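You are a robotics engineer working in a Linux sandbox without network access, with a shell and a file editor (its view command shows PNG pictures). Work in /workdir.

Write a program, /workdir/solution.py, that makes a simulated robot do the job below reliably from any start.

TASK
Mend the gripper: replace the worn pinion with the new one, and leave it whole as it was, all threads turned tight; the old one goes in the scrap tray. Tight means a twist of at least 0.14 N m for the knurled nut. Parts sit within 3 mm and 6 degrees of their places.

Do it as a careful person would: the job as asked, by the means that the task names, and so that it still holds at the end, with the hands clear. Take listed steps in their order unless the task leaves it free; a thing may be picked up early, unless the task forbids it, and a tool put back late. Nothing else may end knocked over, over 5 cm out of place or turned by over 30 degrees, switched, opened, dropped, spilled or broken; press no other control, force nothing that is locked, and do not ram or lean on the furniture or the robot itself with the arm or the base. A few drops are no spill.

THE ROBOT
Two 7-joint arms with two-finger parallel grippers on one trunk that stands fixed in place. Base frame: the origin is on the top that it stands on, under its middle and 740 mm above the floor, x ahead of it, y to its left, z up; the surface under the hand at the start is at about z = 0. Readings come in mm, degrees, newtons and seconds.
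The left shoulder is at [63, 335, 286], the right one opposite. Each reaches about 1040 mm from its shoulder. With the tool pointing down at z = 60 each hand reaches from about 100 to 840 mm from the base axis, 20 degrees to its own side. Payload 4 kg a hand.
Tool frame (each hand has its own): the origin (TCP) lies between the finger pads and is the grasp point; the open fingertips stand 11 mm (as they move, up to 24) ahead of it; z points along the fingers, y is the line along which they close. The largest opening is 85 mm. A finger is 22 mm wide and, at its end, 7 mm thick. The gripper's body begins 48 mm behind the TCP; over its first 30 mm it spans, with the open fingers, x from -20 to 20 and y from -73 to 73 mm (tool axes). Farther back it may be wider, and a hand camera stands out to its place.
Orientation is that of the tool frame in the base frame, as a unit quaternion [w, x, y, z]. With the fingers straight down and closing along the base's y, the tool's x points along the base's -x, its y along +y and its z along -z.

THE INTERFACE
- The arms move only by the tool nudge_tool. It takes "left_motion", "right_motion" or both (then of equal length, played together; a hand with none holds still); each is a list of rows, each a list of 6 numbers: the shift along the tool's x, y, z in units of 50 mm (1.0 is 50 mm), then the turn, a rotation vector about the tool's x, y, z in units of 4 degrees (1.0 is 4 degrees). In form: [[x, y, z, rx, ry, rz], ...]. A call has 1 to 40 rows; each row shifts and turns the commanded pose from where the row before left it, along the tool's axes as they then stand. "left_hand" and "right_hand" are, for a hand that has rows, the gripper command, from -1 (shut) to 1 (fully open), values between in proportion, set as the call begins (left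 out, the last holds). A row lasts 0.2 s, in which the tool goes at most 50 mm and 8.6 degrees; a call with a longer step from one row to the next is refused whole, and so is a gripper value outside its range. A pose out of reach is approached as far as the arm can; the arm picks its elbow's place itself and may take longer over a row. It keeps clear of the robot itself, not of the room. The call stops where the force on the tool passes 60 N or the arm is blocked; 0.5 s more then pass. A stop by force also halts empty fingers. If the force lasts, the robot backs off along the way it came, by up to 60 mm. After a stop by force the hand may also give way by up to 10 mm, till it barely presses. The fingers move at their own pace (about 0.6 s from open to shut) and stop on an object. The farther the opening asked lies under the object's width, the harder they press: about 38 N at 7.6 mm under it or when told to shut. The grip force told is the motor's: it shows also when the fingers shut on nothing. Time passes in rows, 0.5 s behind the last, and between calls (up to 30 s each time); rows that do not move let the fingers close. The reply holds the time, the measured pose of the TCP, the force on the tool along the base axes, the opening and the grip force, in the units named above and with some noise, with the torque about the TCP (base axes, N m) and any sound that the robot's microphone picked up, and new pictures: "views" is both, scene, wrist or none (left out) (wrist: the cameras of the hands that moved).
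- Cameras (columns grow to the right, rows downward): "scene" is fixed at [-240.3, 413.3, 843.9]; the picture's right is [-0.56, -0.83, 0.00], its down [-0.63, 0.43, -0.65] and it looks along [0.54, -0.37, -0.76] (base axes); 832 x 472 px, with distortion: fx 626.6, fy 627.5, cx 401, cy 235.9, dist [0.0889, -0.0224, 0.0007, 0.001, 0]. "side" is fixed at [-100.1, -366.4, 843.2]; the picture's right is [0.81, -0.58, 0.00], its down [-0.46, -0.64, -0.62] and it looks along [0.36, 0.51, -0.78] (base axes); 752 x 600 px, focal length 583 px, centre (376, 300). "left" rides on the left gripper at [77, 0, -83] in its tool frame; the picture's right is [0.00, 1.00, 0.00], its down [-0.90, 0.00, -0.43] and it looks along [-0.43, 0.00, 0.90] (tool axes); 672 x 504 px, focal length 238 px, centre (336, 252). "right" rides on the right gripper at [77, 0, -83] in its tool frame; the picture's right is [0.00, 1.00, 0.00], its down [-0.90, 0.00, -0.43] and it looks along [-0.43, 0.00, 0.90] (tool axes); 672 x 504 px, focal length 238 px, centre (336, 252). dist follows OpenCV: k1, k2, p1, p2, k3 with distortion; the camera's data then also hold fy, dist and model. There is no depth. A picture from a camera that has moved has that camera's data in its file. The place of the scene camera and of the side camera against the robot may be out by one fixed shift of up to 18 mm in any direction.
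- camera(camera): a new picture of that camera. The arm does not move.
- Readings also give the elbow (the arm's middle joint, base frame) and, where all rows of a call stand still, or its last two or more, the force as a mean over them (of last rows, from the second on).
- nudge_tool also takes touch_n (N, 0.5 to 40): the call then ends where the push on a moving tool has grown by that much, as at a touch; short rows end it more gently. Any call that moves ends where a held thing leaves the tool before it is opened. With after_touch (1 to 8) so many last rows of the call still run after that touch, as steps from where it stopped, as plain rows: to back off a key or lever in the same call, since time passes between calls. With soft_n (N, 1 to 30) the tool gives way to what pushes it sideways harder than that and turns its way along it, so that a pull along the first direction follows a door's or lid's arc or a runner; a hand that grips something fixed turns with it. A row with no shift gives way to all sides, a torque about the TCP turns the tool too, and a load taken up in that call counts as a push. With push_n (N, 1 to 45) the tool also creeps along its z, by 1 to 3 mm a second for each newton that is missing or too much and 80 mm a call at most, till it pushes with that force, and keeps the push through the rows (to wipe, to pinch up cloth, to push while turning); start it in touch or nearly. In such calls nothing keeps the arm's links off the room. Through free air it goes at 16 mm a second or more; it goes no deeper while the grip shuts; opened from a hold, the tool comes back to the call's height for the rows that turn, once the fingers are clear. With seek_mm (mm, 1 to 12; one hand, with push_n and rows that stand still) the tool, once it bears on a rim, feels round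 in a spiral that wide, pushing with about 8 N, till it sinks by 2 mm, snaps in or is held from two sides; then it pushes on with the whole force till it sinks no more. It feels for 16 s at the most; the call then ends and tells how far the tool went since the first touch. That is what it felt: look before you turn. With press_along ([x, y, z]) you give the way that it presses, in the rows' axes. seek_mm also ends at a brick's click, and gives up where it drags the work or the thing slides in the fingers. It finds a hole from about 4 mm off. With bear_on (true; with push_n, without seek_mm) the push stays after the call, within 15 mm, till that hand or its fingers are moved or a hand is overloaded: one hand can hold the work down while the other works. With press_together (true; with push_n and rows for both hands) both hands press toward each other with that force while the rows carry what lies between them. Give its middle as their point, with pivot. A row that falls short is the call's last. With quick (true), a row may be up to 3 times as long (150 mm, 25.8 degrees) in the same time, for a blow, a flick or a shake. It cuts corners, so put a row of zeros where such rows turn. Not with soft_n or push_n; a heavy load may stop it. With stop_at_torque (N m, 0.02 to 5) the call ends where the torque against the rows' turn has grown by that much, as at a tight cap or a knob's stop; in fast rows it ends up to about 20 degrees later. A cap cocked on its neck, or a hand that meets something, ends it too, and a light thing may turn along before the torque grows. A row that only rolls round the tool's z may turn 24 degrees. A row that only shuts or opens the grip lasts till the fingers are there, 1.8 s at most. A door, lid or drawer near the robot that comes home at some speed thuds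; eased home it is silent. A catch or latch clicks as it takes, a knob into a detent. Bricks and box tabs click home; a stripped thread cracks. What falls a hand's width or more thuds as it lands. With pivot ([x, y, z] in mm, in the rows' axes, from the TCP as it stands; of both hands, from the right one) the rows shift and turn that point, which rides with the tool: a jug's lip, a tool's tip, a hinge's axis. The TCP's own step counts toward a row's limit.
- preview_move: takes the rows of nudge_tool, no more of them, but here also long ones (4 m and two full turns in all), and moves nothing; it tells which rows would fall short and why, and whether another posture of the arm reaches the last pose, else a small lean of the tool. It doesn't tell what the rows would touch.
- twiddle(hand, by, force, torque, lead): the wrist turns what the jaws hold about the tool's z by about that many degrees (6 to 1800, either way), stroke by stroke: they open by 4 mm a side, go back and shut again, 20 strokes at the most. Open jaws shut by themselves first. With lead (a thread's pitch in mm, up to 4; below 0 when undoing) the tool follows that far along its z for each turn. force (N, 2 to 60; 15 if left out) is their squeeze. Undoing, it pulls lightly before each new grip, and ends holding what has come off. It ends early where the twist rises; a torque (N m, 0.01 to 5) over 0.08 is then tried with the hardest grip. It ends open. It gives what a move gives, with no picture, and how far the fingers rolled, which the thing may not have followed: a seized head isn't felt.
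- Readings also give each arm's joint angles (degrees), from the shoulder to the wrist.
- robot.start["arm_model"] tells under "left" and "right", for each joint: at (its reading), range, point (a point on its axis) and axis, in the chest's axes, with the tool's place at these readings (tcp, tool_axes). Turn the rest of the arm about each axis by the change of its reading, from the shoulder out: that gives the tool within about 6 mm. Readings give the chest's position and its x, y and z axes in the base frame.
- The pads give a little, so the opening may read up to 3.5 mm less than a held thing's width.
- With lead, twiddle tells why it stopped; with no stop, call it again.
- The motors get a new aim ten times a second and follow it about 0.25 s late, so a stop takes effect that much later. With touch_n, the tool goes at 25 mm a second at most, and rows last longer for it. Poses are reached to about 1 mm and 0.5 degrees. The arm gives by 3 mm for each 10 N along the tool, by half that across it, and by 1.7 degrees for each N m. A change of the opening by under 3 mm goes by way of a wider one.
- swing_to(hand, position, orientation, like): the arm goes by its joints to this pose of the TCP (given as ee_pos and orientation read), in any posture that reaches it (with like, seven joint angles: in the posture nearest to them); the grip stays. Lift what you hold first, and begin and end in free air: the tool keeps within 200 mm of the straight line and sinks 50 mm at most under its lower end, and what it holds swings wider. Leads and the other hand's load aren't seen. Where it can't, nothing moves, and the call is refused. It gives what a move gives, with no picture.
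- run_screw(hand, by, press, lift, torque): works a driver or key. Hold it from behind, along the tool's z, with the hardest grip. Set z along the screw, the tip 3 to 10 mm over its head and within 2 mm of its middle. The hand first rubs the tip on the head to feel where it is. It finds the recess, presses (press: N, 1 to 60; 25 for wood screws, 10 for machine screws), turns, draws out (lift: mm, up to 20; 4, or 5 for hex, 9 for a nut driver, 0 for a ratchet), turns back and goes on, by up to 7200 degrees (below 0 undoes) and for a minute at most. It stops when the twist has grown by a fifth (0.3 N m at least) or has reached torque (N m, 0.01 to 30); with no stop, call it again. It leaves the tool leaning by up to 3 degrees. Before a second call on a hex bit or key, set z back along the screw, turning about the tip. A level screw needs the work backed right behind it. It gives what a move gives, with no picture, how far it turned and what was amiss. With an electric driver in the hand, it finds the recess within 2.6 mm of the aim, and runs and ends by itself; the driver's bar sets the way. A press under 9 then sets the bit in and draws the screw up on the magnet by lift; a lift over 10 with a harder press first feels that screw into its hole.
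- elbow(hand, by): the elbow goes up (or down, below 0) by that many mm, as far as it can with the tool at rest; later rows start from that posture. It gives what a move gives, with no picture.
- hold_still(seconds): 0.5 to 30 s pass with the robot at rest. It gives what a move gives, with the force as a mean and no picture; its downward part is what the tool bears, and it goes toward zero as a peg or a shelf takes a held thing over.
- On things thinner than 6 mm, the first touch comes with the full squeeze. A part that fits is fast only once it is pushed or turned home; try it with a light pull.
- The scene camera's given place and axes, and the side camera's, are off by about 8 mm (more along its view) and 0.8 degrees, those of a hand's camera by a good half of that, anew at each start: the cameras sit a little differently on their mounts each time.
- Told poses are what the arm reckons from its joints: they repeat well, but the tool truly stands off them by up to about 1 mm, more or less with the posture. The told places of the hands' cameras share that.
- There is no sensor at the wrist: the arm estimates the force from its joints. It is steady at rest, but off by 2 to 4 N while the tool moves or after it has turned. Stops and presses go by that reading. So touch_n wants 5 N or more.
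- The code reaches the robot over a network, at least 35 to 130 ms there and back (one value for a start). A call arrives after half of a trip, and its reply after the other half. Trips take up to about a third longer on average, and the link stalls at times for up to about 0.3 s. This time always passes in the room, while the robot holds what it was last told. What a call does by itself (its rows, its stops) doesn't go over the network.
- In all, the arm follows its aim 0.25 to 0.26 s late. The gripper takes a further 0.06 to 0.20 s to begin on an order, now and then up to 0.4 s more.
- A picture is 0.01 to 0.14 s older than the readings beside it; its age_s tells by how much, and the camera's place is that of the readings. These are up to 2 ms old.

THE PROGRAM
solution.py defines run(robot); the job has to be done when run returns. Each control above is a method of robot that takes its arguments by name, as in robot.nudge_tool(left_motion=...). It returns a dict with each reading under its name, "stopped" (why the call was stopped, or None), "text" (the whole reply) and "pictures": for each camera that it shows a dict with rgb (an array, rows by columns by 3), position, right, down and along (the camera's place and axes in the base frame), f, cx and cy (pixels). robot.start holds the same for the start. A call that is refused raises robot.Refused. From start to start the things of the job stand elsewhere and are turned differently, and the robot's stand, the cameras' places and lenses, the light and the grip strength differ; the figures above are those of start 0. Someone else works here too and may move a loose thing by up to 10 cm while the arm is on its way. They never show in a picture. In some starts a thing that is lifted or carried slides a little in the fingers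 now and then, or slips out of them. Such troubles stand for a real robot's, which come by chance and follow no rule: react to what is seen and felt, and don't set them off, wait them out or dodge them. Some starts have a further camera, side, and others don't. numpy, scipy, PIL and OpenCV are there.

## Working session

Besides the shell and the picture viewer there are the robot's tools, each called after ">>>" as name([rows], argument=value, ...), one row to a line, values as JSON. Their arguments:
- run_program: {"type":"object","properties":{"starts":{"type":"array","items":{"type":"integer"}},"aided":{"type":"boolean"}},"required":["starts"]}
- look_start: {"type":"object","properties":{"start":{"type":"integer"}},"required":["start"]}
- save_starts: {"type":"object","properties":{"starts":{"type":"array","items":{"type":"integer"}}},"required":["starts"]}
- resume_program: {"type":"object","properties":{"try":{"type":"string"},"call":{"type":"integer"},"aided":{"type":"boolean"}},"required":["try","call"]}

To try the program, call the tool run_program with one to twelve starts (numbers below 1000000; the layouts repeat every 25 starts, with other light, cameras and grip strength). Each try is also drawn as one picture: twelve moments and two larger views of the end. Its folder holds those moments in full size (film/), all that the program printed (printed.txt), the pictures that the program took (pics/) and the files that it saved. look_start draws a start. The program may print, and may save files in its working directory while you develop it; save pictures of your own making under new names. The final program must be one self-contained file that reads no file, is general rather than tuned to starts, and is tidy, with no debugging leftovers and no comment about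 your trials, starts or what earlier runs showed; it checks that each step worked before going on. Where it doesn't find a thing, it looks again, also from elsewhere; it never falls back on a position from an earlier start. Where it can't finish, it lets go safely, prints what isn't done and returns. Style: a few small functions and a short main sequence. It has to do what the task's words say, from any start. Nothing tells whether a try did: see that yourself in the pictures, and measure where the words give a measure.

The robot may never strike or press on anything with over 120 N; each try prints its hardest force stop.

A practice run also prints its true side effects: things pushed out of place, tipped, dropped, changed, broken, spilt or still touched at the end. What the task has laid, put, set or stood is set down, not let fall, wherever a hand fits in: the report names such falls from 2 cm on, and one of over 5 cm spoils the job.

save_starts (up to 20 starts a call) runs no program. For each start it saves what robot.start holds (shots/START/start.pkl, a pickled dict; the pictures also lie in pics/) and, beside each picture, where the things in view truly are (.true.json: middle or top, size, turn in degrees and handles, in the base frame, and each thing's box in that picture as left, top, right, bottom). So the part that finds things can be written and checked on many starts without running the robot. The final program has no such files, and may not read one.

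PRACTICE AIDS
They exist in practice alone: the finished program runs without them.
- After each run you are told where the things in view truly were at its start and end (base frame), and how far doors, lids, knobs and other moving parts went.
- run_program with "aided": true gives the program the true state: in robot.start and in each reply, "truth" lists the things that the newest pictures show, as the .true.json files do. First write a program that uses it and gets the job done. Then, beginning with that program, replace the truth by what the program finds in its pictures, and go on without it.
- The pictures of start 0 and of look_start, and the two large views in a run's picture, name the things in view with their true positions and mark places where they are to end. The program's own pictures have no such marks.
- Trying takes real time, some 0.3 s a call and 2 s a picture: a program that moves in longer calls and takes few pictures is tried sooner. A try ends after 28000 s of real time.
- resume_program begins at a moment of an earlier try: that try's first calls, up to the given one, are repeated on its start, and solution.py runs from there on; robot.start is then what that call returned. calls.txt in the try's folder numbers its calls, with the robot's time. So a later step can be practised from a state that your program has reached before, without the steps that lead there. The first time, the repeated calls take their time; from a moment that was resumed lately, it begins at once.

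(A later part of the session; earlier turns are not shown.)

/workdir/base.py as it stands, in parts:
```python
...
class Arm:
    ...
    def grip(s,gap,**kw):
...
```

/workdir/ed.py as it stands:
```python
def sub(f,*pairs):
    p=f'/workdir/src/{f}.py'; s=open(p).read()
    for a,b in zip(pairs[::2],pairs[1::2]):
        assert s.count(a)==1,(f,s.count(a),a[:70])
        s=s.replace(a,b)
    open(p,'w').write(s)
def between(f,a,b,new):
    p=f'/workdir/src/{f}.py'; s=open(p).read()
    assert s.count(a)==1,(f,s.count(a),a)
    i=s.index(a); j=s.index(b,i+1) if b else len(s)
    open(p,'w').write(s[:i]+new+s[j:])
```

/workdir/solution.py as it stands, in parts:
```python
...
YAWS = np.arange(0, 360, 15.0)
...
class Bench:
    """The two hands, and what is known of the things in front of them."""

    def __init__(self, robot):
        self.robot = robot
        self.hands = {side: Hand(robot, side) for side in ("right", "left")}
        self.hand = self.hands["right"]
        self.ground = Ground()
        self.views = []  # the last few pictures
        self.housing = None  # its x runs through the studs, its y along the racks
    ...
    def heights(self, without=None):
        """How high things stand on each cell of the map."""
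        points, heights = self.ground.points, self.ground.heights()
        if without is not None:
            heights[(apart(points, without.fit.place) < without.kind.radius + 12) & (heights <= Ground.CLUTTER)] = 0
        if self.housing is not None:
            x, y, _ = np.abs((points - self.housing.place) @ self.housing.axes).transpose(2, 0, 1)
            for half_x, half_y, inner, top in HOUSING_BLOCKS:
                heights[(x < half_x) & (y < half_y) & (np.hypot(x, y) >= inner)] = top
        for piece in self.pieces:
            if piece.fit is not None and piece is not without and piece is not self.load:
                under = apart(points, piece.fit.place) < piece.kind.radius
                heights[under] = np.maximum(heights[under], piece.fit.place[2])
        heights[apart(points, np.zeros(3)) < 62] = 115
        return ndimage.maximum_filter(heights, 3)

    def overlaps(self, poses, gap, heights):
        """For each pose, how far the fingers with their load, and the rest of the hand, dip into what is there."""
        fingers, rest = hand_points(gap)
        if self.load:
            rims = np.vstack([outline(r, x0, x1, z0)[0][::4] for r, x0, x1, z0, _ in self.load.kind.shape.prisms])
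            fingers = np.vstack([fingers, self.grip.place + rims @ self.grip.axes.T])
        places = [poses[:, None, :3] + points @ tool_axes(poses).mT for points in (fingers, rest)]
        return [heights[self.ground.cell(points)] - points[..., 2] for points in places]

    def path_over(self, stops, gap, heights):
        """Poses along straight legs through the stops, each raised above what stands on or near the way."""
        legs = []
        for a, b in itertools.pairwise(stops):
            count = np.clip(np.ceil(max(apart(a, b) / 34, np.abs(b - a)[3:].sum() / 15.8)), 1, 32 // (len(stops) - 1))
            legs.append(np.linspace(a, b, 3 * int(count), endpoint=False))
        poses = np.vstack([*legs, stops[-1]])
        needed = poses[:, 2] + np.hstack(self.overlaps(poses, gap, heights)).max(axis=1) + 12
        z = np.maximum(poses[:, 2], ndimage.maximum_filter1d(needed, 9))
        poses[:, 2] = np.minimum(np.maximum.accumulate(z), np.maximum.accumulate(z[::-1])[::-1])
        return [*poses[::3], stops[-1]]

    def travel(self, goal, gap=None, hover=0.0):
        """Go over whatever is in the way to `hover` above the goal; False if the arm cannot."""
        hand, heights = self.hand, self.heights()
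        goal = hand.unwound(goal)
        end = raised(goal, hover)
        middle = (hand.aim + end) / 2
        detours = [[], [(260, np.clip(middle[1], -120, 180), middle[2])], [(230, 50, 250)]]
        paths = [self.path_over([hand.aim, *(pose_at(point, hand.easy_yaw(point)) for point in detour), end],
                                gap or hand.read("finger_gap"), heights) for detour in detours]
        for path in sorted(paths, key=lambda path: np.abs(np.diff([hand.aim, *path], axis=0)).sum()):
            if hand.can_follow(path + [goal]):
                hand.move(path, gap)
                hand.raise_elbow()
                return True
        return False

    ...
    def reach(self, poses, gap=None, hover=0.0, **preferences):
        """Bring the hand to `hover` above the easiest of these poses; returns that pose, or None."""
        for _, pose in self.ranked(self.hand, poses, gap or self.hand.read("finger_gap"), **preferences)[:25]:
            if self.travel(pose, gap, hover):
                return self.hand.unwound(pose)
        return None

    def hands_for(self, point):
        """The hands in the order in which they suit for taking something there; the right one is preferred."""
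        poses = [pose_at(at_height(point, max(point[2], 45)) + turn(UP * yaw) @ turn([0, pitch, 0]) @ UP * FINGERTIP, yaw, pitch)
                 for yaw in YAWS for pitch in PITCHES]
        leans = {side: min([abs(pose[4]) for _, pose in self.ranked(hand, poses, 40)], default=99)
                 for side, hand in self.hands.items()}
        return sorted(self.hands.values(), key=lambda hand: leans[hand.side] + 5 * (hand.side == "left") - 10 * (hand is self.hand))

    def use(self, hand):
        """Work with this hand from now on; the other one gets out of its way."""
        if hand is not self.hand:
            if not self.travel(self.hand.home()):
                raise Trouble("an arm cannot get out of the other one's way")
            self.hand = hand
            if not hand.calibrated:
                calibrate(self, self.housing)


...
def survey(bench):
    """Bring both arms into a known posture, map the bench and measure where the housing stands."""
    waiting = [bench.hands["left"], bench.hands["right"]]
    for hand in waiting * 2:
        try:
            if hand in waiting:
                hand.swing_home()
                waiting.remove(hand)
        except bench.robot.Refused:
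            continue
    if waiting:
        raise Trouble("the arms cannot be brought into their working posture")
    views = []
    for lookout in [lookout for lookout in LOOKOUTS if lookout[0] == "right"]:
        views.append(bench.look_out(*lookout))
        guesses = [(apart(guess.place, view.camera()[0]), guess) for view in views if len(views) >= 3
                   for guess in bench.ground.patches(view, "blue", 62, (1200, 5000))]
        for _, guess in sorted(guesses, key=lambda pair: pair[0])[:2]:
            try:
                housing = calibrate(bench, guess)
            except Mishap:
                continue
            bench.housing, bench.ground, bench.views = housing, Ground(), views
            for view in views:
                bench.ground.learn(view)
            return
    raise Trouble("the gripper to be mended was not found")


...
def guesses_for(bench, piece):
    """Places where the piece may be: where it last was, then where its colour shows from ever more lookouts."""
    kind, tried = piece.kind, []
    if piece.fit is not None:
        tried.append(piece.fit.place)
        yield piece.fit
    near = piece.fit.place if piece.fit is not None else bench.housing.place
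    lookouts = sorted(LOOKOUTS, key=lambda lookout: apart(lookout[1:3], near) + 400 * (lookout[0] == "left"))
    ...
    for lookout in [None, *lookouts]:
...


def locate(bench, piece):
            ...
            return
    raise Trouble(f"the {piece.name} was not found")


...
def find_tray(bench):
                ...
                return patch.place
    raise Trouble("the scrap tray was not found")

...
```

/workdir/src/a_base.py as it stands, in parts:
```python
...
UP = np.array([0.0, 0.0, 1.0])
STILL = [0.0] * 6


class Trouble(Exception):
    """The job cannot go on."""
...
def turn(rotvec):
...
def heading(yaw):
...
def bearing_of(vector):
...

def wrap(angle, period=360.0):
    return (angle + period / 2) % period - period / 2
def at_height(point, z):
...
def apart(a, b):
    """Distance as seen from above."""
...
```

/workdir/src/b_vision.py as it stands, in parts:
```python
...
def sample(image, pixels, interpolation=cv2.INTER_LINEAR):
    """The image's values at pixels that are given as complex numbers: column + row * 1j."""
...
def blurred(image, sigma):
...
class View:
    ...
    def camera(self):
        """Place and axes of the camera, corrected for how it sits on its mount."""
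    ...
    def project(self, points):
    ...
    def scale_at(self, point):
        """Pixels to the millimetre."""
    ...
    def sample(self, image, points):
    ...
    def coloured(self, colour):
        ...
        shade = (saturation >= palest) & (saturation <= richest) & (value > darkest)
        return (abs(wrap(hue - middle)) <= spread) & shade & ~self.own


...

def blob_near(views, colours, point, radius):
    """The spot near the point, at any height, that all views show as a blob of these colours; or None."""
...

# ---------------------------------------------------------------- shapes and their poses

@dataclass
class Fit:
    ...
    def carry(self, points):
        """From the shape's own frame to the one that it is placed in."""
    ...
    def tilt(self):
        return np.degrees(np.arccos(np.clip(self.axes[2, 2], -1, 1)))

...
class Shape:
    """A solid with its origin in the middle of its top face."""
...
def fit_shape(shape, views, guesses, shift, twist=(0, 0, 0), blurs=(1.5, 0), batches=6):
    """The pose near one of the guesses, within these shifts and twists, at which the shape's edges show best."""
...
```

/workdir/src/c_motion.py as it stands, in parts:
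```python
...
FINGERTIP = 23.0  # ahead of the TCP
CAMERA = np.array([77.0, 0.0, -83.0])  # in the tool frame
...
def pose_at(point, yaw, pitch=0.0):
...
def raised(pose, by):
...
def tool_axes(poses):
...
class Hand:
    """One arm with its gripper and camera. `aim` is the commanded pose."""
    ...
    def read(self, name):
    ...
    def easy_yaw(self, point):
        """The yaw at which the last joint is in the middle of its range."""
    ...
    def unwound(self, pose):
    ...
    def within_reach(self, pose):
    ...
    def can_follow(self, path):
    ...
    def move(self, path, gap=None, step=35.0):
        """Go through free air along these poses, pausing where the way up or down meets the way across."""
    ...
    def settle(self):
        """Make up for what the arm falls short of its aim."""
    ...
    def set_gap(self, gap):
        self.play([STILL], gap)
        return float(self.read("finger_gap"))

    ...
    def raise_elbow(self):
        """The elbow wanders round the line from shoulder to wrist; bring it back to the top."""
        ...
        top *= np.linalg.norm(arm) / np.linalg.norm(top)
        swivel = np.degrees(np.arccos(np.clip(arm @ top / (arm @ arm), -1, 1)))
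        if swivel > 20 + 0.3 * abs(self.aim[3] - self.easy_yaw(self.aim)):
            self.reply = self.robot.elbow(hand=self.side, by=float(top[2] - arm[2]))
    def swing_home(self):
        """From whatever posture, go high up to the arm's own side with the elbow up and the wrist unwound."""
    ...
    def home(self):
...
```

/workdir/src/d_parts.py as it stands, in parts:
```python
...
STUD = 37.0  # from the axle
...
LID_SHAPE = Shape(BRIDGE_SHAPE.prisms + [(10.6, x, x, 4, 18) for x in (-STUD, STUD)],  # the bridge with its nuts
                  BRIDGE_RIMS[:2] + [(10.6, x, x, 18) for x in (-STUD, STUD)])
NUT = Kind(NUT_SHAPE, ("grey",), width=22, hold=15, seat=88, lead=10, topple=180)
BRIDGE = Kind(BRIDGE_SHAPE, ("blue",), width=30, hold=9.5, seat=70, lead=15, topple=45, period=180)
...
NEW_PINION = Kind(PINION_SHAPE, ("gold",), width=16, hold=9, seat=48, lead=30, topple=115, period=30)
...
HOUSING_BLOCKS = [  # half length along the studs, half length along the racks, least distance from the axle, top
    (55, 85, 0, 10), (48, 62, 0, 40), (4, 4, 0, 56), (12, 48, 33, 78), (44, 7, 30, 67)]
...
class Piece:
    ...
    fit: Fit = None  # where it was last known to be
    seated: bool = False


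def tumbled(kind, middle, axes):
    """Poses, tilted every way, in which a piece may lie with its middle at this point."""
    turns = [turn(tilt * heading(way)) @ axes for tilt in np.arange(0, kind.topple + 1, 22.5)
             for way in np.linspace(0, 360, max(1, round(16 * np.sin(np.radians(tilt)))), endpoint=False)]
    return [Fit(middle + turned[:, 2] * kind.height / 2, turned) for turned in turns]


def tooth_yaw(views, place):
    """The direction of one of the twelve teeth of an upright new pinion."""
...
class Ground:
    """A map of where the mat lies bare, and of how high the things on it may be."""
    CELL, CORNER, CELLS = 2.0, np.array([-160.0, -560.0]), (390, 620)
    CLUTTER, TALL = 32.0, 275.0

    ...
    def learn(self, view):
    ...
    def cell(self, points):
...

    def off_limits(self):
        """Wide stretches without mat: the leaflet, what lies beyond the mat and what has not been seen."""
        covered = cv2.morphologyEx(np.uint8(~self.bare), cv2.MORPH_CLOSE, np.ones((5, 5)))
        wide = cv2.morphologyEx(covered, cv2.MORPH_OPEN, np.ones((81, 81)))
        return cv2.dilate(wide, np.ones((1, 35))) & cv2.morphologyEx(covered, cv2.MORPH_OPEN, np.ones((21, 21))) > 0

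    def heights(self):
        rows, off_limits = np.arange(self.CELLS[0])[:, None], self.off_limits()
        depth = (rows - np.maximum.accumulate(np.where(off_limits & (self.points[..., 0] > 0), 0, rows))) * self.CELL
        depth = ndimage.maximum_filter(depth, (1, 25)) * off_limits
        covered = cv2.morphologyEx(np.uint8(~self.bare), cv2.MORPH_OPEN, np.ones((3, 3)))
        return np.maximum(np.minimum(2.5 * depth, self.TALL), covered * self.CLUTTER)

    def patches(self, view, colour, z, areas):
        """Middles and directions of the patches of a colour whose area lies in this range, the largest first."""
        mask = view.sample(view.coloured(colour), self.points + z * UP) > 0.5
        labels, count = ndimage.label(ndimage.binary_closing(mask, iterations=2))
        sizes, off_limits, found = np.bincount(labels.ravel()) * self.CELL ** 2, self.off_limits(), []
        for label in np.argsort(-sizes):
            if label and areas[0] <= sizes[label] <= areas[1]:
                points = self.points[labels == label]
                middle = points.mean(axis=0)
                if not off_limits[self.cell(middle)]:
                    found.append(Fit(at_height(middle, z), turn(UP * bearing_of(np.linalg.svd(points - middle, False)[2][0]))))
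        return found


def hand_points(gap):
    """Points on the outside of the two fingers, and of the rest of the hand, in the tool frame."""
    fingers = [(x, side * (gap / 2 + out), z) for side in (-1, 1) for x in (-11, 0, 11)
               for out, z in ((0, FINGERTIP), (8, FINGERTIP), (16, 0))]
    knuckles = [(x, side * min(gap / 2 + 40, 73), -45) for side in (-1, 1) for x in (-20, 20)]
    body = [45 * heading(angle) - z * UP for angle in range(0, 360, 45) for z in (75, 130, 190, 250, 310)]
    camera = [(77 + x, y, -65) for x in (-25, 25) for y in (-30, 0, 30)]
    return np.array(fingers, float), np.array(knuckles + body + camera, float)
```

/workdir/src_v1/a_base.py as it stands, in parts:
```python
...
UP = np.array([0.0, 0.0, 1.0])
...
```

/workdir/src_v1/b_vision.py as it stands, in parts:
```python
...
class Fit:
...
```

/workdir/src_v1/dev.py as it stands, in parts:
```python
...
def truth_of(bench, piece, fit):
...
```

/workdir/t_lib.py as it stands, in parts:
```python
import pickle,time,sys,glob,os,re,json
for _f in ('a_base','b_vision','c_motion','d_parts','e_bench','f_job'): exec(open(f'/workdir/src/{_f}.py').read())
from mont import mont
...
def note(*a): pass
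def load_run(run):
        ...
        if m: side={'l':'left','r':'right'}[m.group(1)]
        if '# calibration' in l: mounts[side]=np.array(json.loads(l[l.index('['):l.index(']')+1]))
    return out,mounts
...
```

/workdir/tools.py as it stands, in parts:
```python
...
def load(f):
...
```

View /workdir/v/m.png

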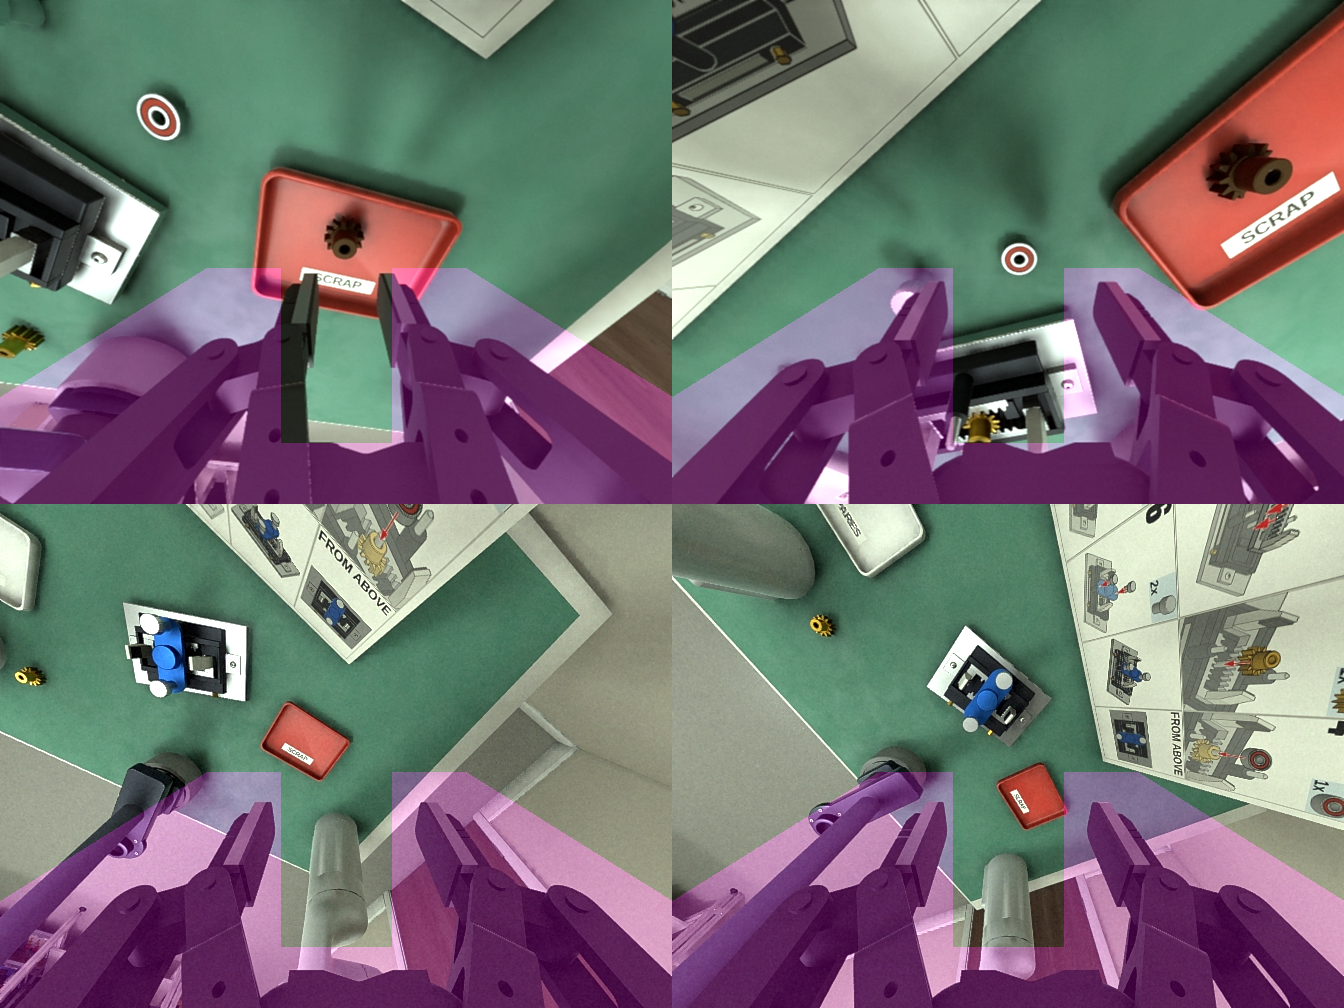

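```bash
cd /workdir; python - <<'E'
from ed import *
sub('b_vision',''' & shade & ~self.own
''',''' & shade

    def things(self, colours):
        """Where anything but the hand shows one of these colours."""
        return np.any([self.coloured(colour) for colour in colours], axis=0) & ~self.own
''')
between('b_vision','def blob_near','\n# ---------------------------------------------------------------- shapes','''def blob_among(spots, views, colours, radius):
    """The spot that all views show best as a blob of these colours, or None."""
    strengths = []
    for view in views:
        mask, sigma = view.things(colours), radius * view.scale_at(spots.mean(axis=0))
        strengths.append(view.sample(blurred(mask, 0.5 * sigma) - blurred(mask, 1.5 * sigma), spots)[0])
    strength = np.mean(strengths, axis=0) + np.min(strengths, axis=0)
    note("blob", spots[strength.argmax()], strength.max())
    return spots[strength.argmax()] if strength.max() > 0.25 else None

''')
between('d_parts','    def off_limits(self):','def hand_points','''    def off_limits(self):
        """Wide stretches without mat: the leaflet, what lies beyond the mat and what has not been seen."""
        covered = cv2.morphologyEx(np.uint8(~self.bare), cv2.MORPH_CLOSE, np.ones((5, 5)))
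        wide = cv2.morphologyEx(covered, cv2.MORPH_OPEN, np.ones((81, 81)))
        wide = cv2.dilate(wide, np.ones((1, 35))) & cv2.morphologyEx(covered, cv2.MORPH_OPEN, np.ones((21, 21)))
        return (wide > 0) | (self.points[..., 0] > self.FAR)

    def heights(self):
        """What is off limits ahead is taken to slope up as the leaflet does, and to end in a wall."""
        rows, off_limits = np.arange(self.CELLS[0])[:, None], self.off_limits()
        depth = (rows - np.maximum.accumulate(np.where(off_limits & (self.points[..., 0] > 0), 0, rows))) * self.CELL
        depth = ndimage.maximum_filter(depth, (1, 25)) * off_limits
        covered = cv2.morphologyEx(np.uint8(~self.bare), cv2.MORPH_OPEN, np.ones((3, 3)))
        heights = np.maximum(np.minimum(2.5 * depth, self.TALL), covered * self.CLUTTER)
        heights[self.points[..., 0] > self.FAR + 110] = 900
        return heights

    def patches(self, view, colour, z, area):
        """Patches of a colour at this height, each with the doubt that it is a thing of this area alone on the mat."""
        mask = view.sample(view.things([colour]), self.points + z * UP) > 0.5
        labels, _ = ndimage.label(ndimage.binary_closing(mask, iterations=2))
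        misfits = np.abs(np.log(np.bincount(labels.ravel()) * self.CELL ** 2 / area))
        off_limits, found = self.off_limits(), []
        for label in np.flatnonzero(misfits[1:] < 1.8) + 1:
            points = self.points[labels == label]
            middle = points.mean(axis=0)
            if not off_limits[self.cell(middle)]:
                around = middle + (apart(points, middle).max() + 14) * np.array([heading(yaw) for yaw in YAWS])
                doubt = 100 * (1 - self.bare[self.cell(around)].mean()) + 100 * max(0, misfits[label] - 0.6)
                along = np.linalg.svd(points - middle, full_matrices=False)[2][0]
                found.append((doubt, Fit(at_height(middle, z), turn(UP * bearing_of(along)))))
        return found


''')
sub('d_parts','CLUTTER, TALL = 32.0, 275.0','CLUTTER, TALL, FAR = 32.0, 275.0, 440.0')
sub('a_base','STILL = [0.0] * 6\n','STILL = [0.0] * 6\nYAWS = np.arange(0, 360, 15.0)\n')
E
cat > src/e_bench.py <<'E'

# ---------------------------------------------------------------- getting about

PITCHES = (0, -10, 10, -20, 20, -30, 30, 40, 50, 58)
LOOK_GAP = 70.0
LOOKOUTS = [("right", 300, -170, 0), ("right", 250, 30, 0), ("right", 230, 230, 20),
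            ("right", 200, 130, -15), ("right", 350, 100, 0), ("right", 330, -300, 0),
            ("left", 330, 440, 0), ("left", 300, 200, 0), ("left", 180, 60, 0)]  # hand, x, y, pitch


class Bench:
    """The two hands, and what is known of the things in front of them."""

    def __init__(self, robot):
        self.robot = robot
        self.hands = {side: Hand(robot, side) for side in ("right", "left")}
        self.hand = self.hands["right"]
        self.ground = Ground()
        self.views = []  # the last few pictures
        self.housing = None  # its x runs through the studs, its y along the racks
        self.pieces = []
        self.load = None  # the piece in the hand
        self.grip = None  # its pose in the tool frame

    def look(self):
        view = self.hand.look()
        self.ground.learn(view)
        self.views = self.views[-3:] + [view]
        return view

    def look_out(self, side, x, y, pitch):
        """A picture from high up, in a list that is empty if the hand cannot get there."""
        self.use(self.hands[side])
        there = self.travel(pose_at((x, y, 325), self.hand.easy_yaw((x, y, 0)), pitch), LOOK_GAP)
        return [self.look()] if there else []

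    def heights(self, without=None):
        """How high things stand on each cell of the map."""
        points, heights = self.ground.points, self.ground.heights()
        if without is not None and without.fit is not None:
            heights[(apart(points, without.middle) < without.kind.radius + 14) & (heights <= Ground.CLUTTER)] = 0
        if self.housing is not None:
            x, y, _ = np.abs((points - self.housing.place) @ self.housing.axes).transpose(2, 0, 1)
            for half_x, half_y, inner, top in HOUSING_BLOCKS:
                heights[(x < half_x) & (y < half_y) & (np.hypot(x, y) >= inner)] = top
        for piece in self.pieces:
            if piece.fit is not None and piece is not without and piece is not self.load:
                under = apart(points, piece.middle) < piece.kind.radius
                heights[under] = np.maximum(heights[under], piece.hull[:, 2].max())
        heights[apart(points, [0, 0]) < 62] = 115  # the foot of the trunk
        return ndimage.maximum_filter(heights, 3)

    def overlaps(self, poses, gap, heights):
        """For each pose, how far the fingers with their load, and the rest of the hand, dip into what is there."""
        fingers, rest = hand_points(gap)
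        if self.load:
            fingers = np.vstack([fingers, self.grip.carry(self.load.kind.shape.hull)])
        places = [poses[:, None, :3] + points @ tool_axes(poses).mT for points in (fingers, rest)]
        return [heights[self.ground.cell(points)] - points[..., 2] for points in places]

    def path_over(self, stops, gap, heights):
        """Poses along straight legs through the stops, each raised above what stands on or near the way."""
        legs = []
        for a, b in itertools.pairwise(stops):
            count = np.clip(np.ceil(max(apart(a, b) / 34, np.abs(b - a)[3:].sum() / 15.8)), 1, 32 // (len(stops) - 1))
            legs.append(np.linspace(a, b, 3 * int(count), endpoint=False))
        poses = np.vstack([*legs, stops[-1]])
        needed = poses[:, 2] + np.hstack(self.overlaps(poses, gap, heights)).max(axis=1) + 12
        z = np.maximum(poses[:, 2], ndimage.maximum_filter1d(needed, 9))
        poses[:, 2] = np.minimum(np.maximum.accumulate(z), np.maximum.accumulate(z[::-1])[::-1])
        return [*poses[::3], stops[-1]]

    def travel(self, goal, gap=None, hover=0.0):
        """Go over whatever is in the way to `hover` above the goal; False if the arm cannot."""
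        hand, heights = self.hand, np.maximum(self.heights(), Ground.CLUTTER - 6)
        goal = hand.unwound(goal)
        end = raised(goal, hover)
        middle = (hand.aim + end) / 2
        detours = [[], [(260, np.clip(middle[1], -120, 180), middle[2])], [(230, 50, 250)]]
        paths = [self.path_over([hand.aim, *(pose_at(point, hand.easy_yaw(point)) for point in detour), end],
                                gap or hand.read("finger_gap"), heights) for detour in detours]
        for path in sorted(paths, key=lambda path: np.abs(np.diff([hand.aim, *path], axis=0)).sum()):
            if hand.can_follow(path + [goal]):
                hand.move(path, gap)
                hand.raise_elbow()
                if hover:
                    hand.settle()
                return True
        return False

    def ranked(self, hand, poses, gap, costs=0.0, target=None):
        """Those of the poses that the hand can take, the easiest first."""
        heights, poses = self.heights(without=target), np.array(poses).reshape(-1, 6)
        for other in self.hands.values():
            heights[apart(self.ground.points, other.base) < 54] = 400
        fingers, rest = self.overlaps(poses, gap, heights)
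        strains = [0.02 * abs(wrap(pose[3] - hand.easy_yaw(pose))) + 0.5 * abs(pose[4]) for pose in poses]
        costs = costs + np.maximum(fingers, 0).mean(axis=1) + 0.1 * np.maximum(rest.max(axis=1) + 40, 0) + strains
        clear = (fingers.max(axis=1) <= Ground.CLUTTER + 1) & (rest.max(axis=1) < -5)
        return [poses[index] for index in np.argsort(costs) if clear[index] and hand.within_reach(poses[index])]

    def reach(self, poses, gap=None, hover=0.0, **preferences):
        """Bring the hand to `hover` above the easiest of these poses; returns that pose, or None."""
        poses = self.ranked(self.hand, poses, gap or self.hand.read("finger_gap"), **preferences)
        for index in np.unique(np.geomspace(1, len(poses), 24).astype(int)) - 1 if poses else ():
            if self.travel(poses[index], gap, hover):
                return self.hand.unwound(poses[index])
        return None

    def hands_for(self, point):
        """The hands in the order in which they suit for taking something there; the right one is preferred."""
        poses = np.array([pose_at(at_height(point, max(point[2], 45)), yaw, pitch) for yaw in YAWS for pitch in PITCHES])
        poses[:, :3] -= FINGERTIP * tool_axes(poses)[:, :, 2]
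        leans = {hand: min([abs(pose[4]) for pose in self.ranked(hand, poses, 30)], default=99) for hand in self.hands.values()}
        return sorted(leans, key=lambda hand: leans[hand] - 15 * (hand.side == "right") - 10 * (hand is self.hand))

    def use(self, hand):
        """Work with this hand from now on; the other one gets out of its way."""
        if hand is not self.hand:
            if not self.travel(self.hand.home()):
                raise Trouble("an arm cannot get out of the other one's way")
            self.hand = hand
            if not hand.calibrated and all(piece.seated for piece in self.pieces if piece.kind is NUT):
                calibrate(self, self.housing)


# ---------------------------------------------------------------- finding things

def survey(bench):
    """Bring both arms into a known posture, map the bench and measure where the housing stands."""
    waiting = [bench.hands["left"], bench.hands["right"]]
    for hand in waiting * 2:
        with contextlib.suppress(bench.robot.Refused):
            if hand in waiting:
                hand.swing_home()
                waiting.remove(hand)
    if waiting:
        raise Trouble("the arms cannot be brought into their working posture")
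    views = []
    for lookout in [lookout for lookout in LOOKOUTS if lookout[0] == "right"]:
        views += bench.look_out(*lookout)
        guesses = [(doubt + 0.3 * apart(guess.place, view.camera()[0]), guess) for view in views if len(views) >= 3
                   for doubt, guess in bench.ground.patches(view, "blue", BRIDGE.seat - 8, BRIDGE.area)]
        for _, guess in sorted(guesses, key=lambda pair: pair[0])[:2]:
            bench.housing = calibrate(bench, guess)
            if bench.housing:
                bench.ground, bench.views = Ground(), views
                for view in views:
                    bench.ground.learn(view)
                return
    raise Trouble("the gripper to be mended was not found")


def calibrate(bench, guess):
    """Look at the bridge and its nuts from all round, to learn how the camera sits; returns the housing's pose or None."""
    hand, sightings = bench.hand, []
    marks = np.array([(-STUD, 0, 18), (STUD, 0, 18), (0, 0, -1)])
    rings = [Shape([], [(radius, 0, 0, 0)]) for radius in (10.6, 10.6, 14.8)]
    lid = Fit(at_height(guess.place, BRIDGE.seat), guess.axes)
    for back, aside, z, roll in [(20, 0, 240, 0), (40, 45, 175, 55), (0, 0, 135, 110), (50, -25, 135, 45),
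                                 (0, 0, 135, -10), (30, -45, 175, -60), (0, 0, 135, -110), (40, 0, 135, -70)]:
        yaw = hand.easy_yaw(lid.place) + roll
        pose = pose_at(at_height(lid.place, z) + turn(UP * yaw) @ [back, aside, 0], yaw)
        if not hand.within_reach(pose) or not bench.travel(pose, 85):
            continue
        view = hand.look()
        seen = fit_shape(LID_SHAPE, [view], [lid], (20, 20, 15), (0, 0, 7), blurs=(4, 1.5, 0))
        note("lid", seen.place, seen.yaw, seen.match)
        if seen.match > 0.25:
            fits = [fit_shape(ring, [view], [Fit(mark, np.eye(3))], (1.5, 1.5, 0), blurs=(0,), batches=1)
                    for ring, mark in zip(rings, seen.carry(marks))]
            sightings.append((view, view.project(np.array([fit.place for fit in fits]))))
            lid = Fit(at_height(seen.place, BRIDGE.seat), seen.axes) if len(sightings) == 1 else lid
        elif not sightings:
            break

    def errors(unknown):
        hand.mount[:] = unknown[:6]
        points = Fit(at_height(unknown[6:8], BRIDGE.seat), turn(UP * unknown[8])).carry(marks)
        misses = np.concatenate([view.project(points) - pixels for view, pixels in sightings])
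        return np.r_[misses.real, misses.imag, unknown[:3] / 20, unknown[3:6] / 2]

    if len(sightings) >= 4:
        best = optimize.least_squares(errors, np.r_[np.zeros(6), lid.place[:2], lid.yaw], loss="soft_l1", f_scale=0.5).x
        note("calibration", best, np.median(np.abs(errors(best))), np.abs(errors(best)).max())
        if np.median(np.abs(errors(best))) < 0.7:
            hand.calibrated = True
            return Fit(at_height(best[6:8], 0), turn(UP * best[8]))
    hand.mount[:] = 0
    return None


def look_at(bench, point, views):
    """Add a close picture of the point to these views, from a side that differs from theirs."""
    offsets = np.array([(0, 0, 55), (55, 0, 70), (30, 70, 70), (30, -70, 70)])  # of the point in the tool frame
    poses = np.array([pose_at(point, yaw, pitch) for _ in offsets for yaw in YAWS for pitch in (0, -15, 15, 30)])
    axes, offsets = tool_axes(poses), np.repeat(offsets, len(poses) // len(offsets), axis=0)
    poses[:, :3] -= np.einsum("nij,nj->ni", axes, offsets)
    poses[:, 2] += np.clip(bench.overlaps(poses, LOOK_GAP, bench.heights())[0].max(axis=1) + 14, 0, 80)
    rays = poses[:, :3] + axes @ CAMERA - point
    costs = 0.04 * apart(offsets, [0, 0]) + 0.3 * np.maximum(angle_between(rays, UP) - 32, 0)
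    for view in views:
        costs += 0.4 * np.maximum(48 - angle_between(rays, view.camera()[0] - point), 0)
    if bench.reach(poses, LOOK_GAP, costs=costs) is not None:
        views.append(bench.look())


def measure(bench, piece, guess):
    """Look closely at a place; the pose of the piece there, upright or fallen over, or None."""
    kind, views = piece.kind, []
    twist = (0, 0, 12 * (kind is BRIDGE))
    bench.use(bench.hands_for(guess.place)[0])
    for _ in range(2):
        look_at(bench, guess.place, views)
    if len(views) < 2:
        return None, views
    fit = fit_shape(kind.shape, views, [guess], (9, 9, 9), twist)
    if fit.match > 0.38 and fit.tilt < 1:
        return fit, views
    spots = at_height(guess.place, 0) + np.mgrid[-30:31:2.5, -30:31:2.5, 3:100:2.5].reshape(3, -1).T
    spots = spots[spots[:, 2] < bench.heights(without=piece)[bench.ground.cell(spots)] + kind.height + 8]
    blob = blob_among(spots, views, kind.colours, kind.radius)
    if blob is None:
        return None, views
    upright = turn(UP * guess.yaw)
    fit = fit_shape(kind.shape, views, [Fit(blob + UP * kind.height / 2, upright)], (7, 7, 15), twist, batches=10)
    if fit.match > 0.38:
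        return fit, views
    look_at(bench, blob, views)
    fit = fit_shape(kind.shape, views, tumbled(kind, blob, upright), (7, 7, 8), (13, 13, twist[2]), (3, 1.5), batches=2)
    fit = fit_shape(kind.shape, views, [fit], (3, 3, 3), (10, 10, 5))
    note("tumbled", piece.name, fit.place, fit.axes[:, 2], fit.match)
    return fit if fit.match > 0.27 else None, views


def guesses_for(bench, piece):
    """Places where the piece may be: where it last was, then where its colour shows from ever more lookouts."""
    kind, last, found, tried = piece.kind, piece.fit, [], []
    if last:
        yield last
    near = (last or bench.housing).place
    lookouts = sorted(LOOKOUTS, key=lambda lookout: apart(lookout[1:3], near) + 400 * (lookout[0] == "left"))
    for patience, lookout in zip(itertools.count(130, 40), [None, *lookouts]):
        for view in bench.look_out(*lookout) if lookout else bench.views:
            found += [(doubt + (min(apart(patch.place, near), 250) * 0.6 if last else 0), patch) for colour in kind.colours
                      for doubt, patch in bench.ground.patches(view, colour, 0.7 * kind.height, kind.area)]
        for doubt, patch in sorted(found, key=lambda pair: pair[0]):
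            taken = [other.middle for other in bench.pieces if other is not piece and other.fit is not None]
            if doubt < patience and all(apart(patch.place, place) > 18 for place in tried + taken):
                note("guess", piece.name, patch.place, doubt)
                tried.append(patch.place)
                yield Fit(at_height(patch.place, kind.height), patch.axes)


def locate(bench, piece):
    """Find a piece and measure its pose."""
    twins = [other for other in bench.pieces if other is not piece and other.kind.shape is piece.kind.shape and other.fit]
    for guess in guesses_for(bench, piece):
        fit, views = measure(bench, piece, guess)
        note("locate", piece.name, guess.place, (fit or guess).place, (fit or guess).yaw, (fit or guess).tilt, fit and fit.match, truth_of(bench, piece, fit or guess))
        if fit and all(apart(fit.place, twin.fit.place) > 12 for twin in twins):
            if piece.kind is NEW_PINION and fit.tilt < 1:
                fit.axes = turn(UP * tooth_yaw(views, fit.place))
            piece.fit = fit
            return
    raise Trouble(f"the {piece.name} was not found")


def seen_at(bench, piece, fit, within):
    """Whether a new picture shows the piece upright within so many millimetres of this pose."""
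    seen = fit_shape(piece.kind.shape, [bench.look()], [fit], (within + 2, within + 2, 0), (0, 0, 3), batches=2)
    note("seen_at", piece.name, fit.place, seen.place - fit.place, seen.match, truth_of(bench, piece, fit))
    return seen.match > 0.25 and apart(seen.place, fit.place) < within


def find_tray(bench):
    area = 130 * 100
    for lookout in sorted(LOOKOUTS, key=lambda lookout: (lookout[0] == "left", lookout[2] > 0, -lookout[2])):
        for view in bench.look_out(*lookout):
            for doubt, patch in sorted(bench.ground.patches(view, "red", 8, area), key=lambda pair: pair[0]):
                note("tray", patch.place, doubt)
                if doubt < 60:
                    return patch.place
    raise Trouble("the scrap tray was not found")
E
python - <<'E'
from ed import *
sub('a_base','''def wrap(angle''','''def angle_between(a, b):
    return np.degrees(np.arctan2(np.linalg.norm(np.cross(a, b), axis=-1), np.sum(a * b, axis=-1)))


def wrap(angle''')
sub('b_vision','return np.degrees(np.arccos(np.clip(self.axes[2, 2], -1, 1)))','return angle_between(self.axes[:, 2], UP)')
sub('c_motion','''        swivel = np.degrees(np.arccos(np.clip(arm @ top / (arm @ arm), -1, 1)))
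        if swivel > 20''','''        if angle_between(arm, top) > 20''')
sub('d_parts','''    seated: bool = False
''','''    seated: bool = False

    @property
    def hull(self):
        return self.fit.carry(self.kind.shape.hull)

    @property
    def middle(self):
        return self.fit.carry(-UP * self.kind.height / 2)
''')
E
```

```text
(no output)
```

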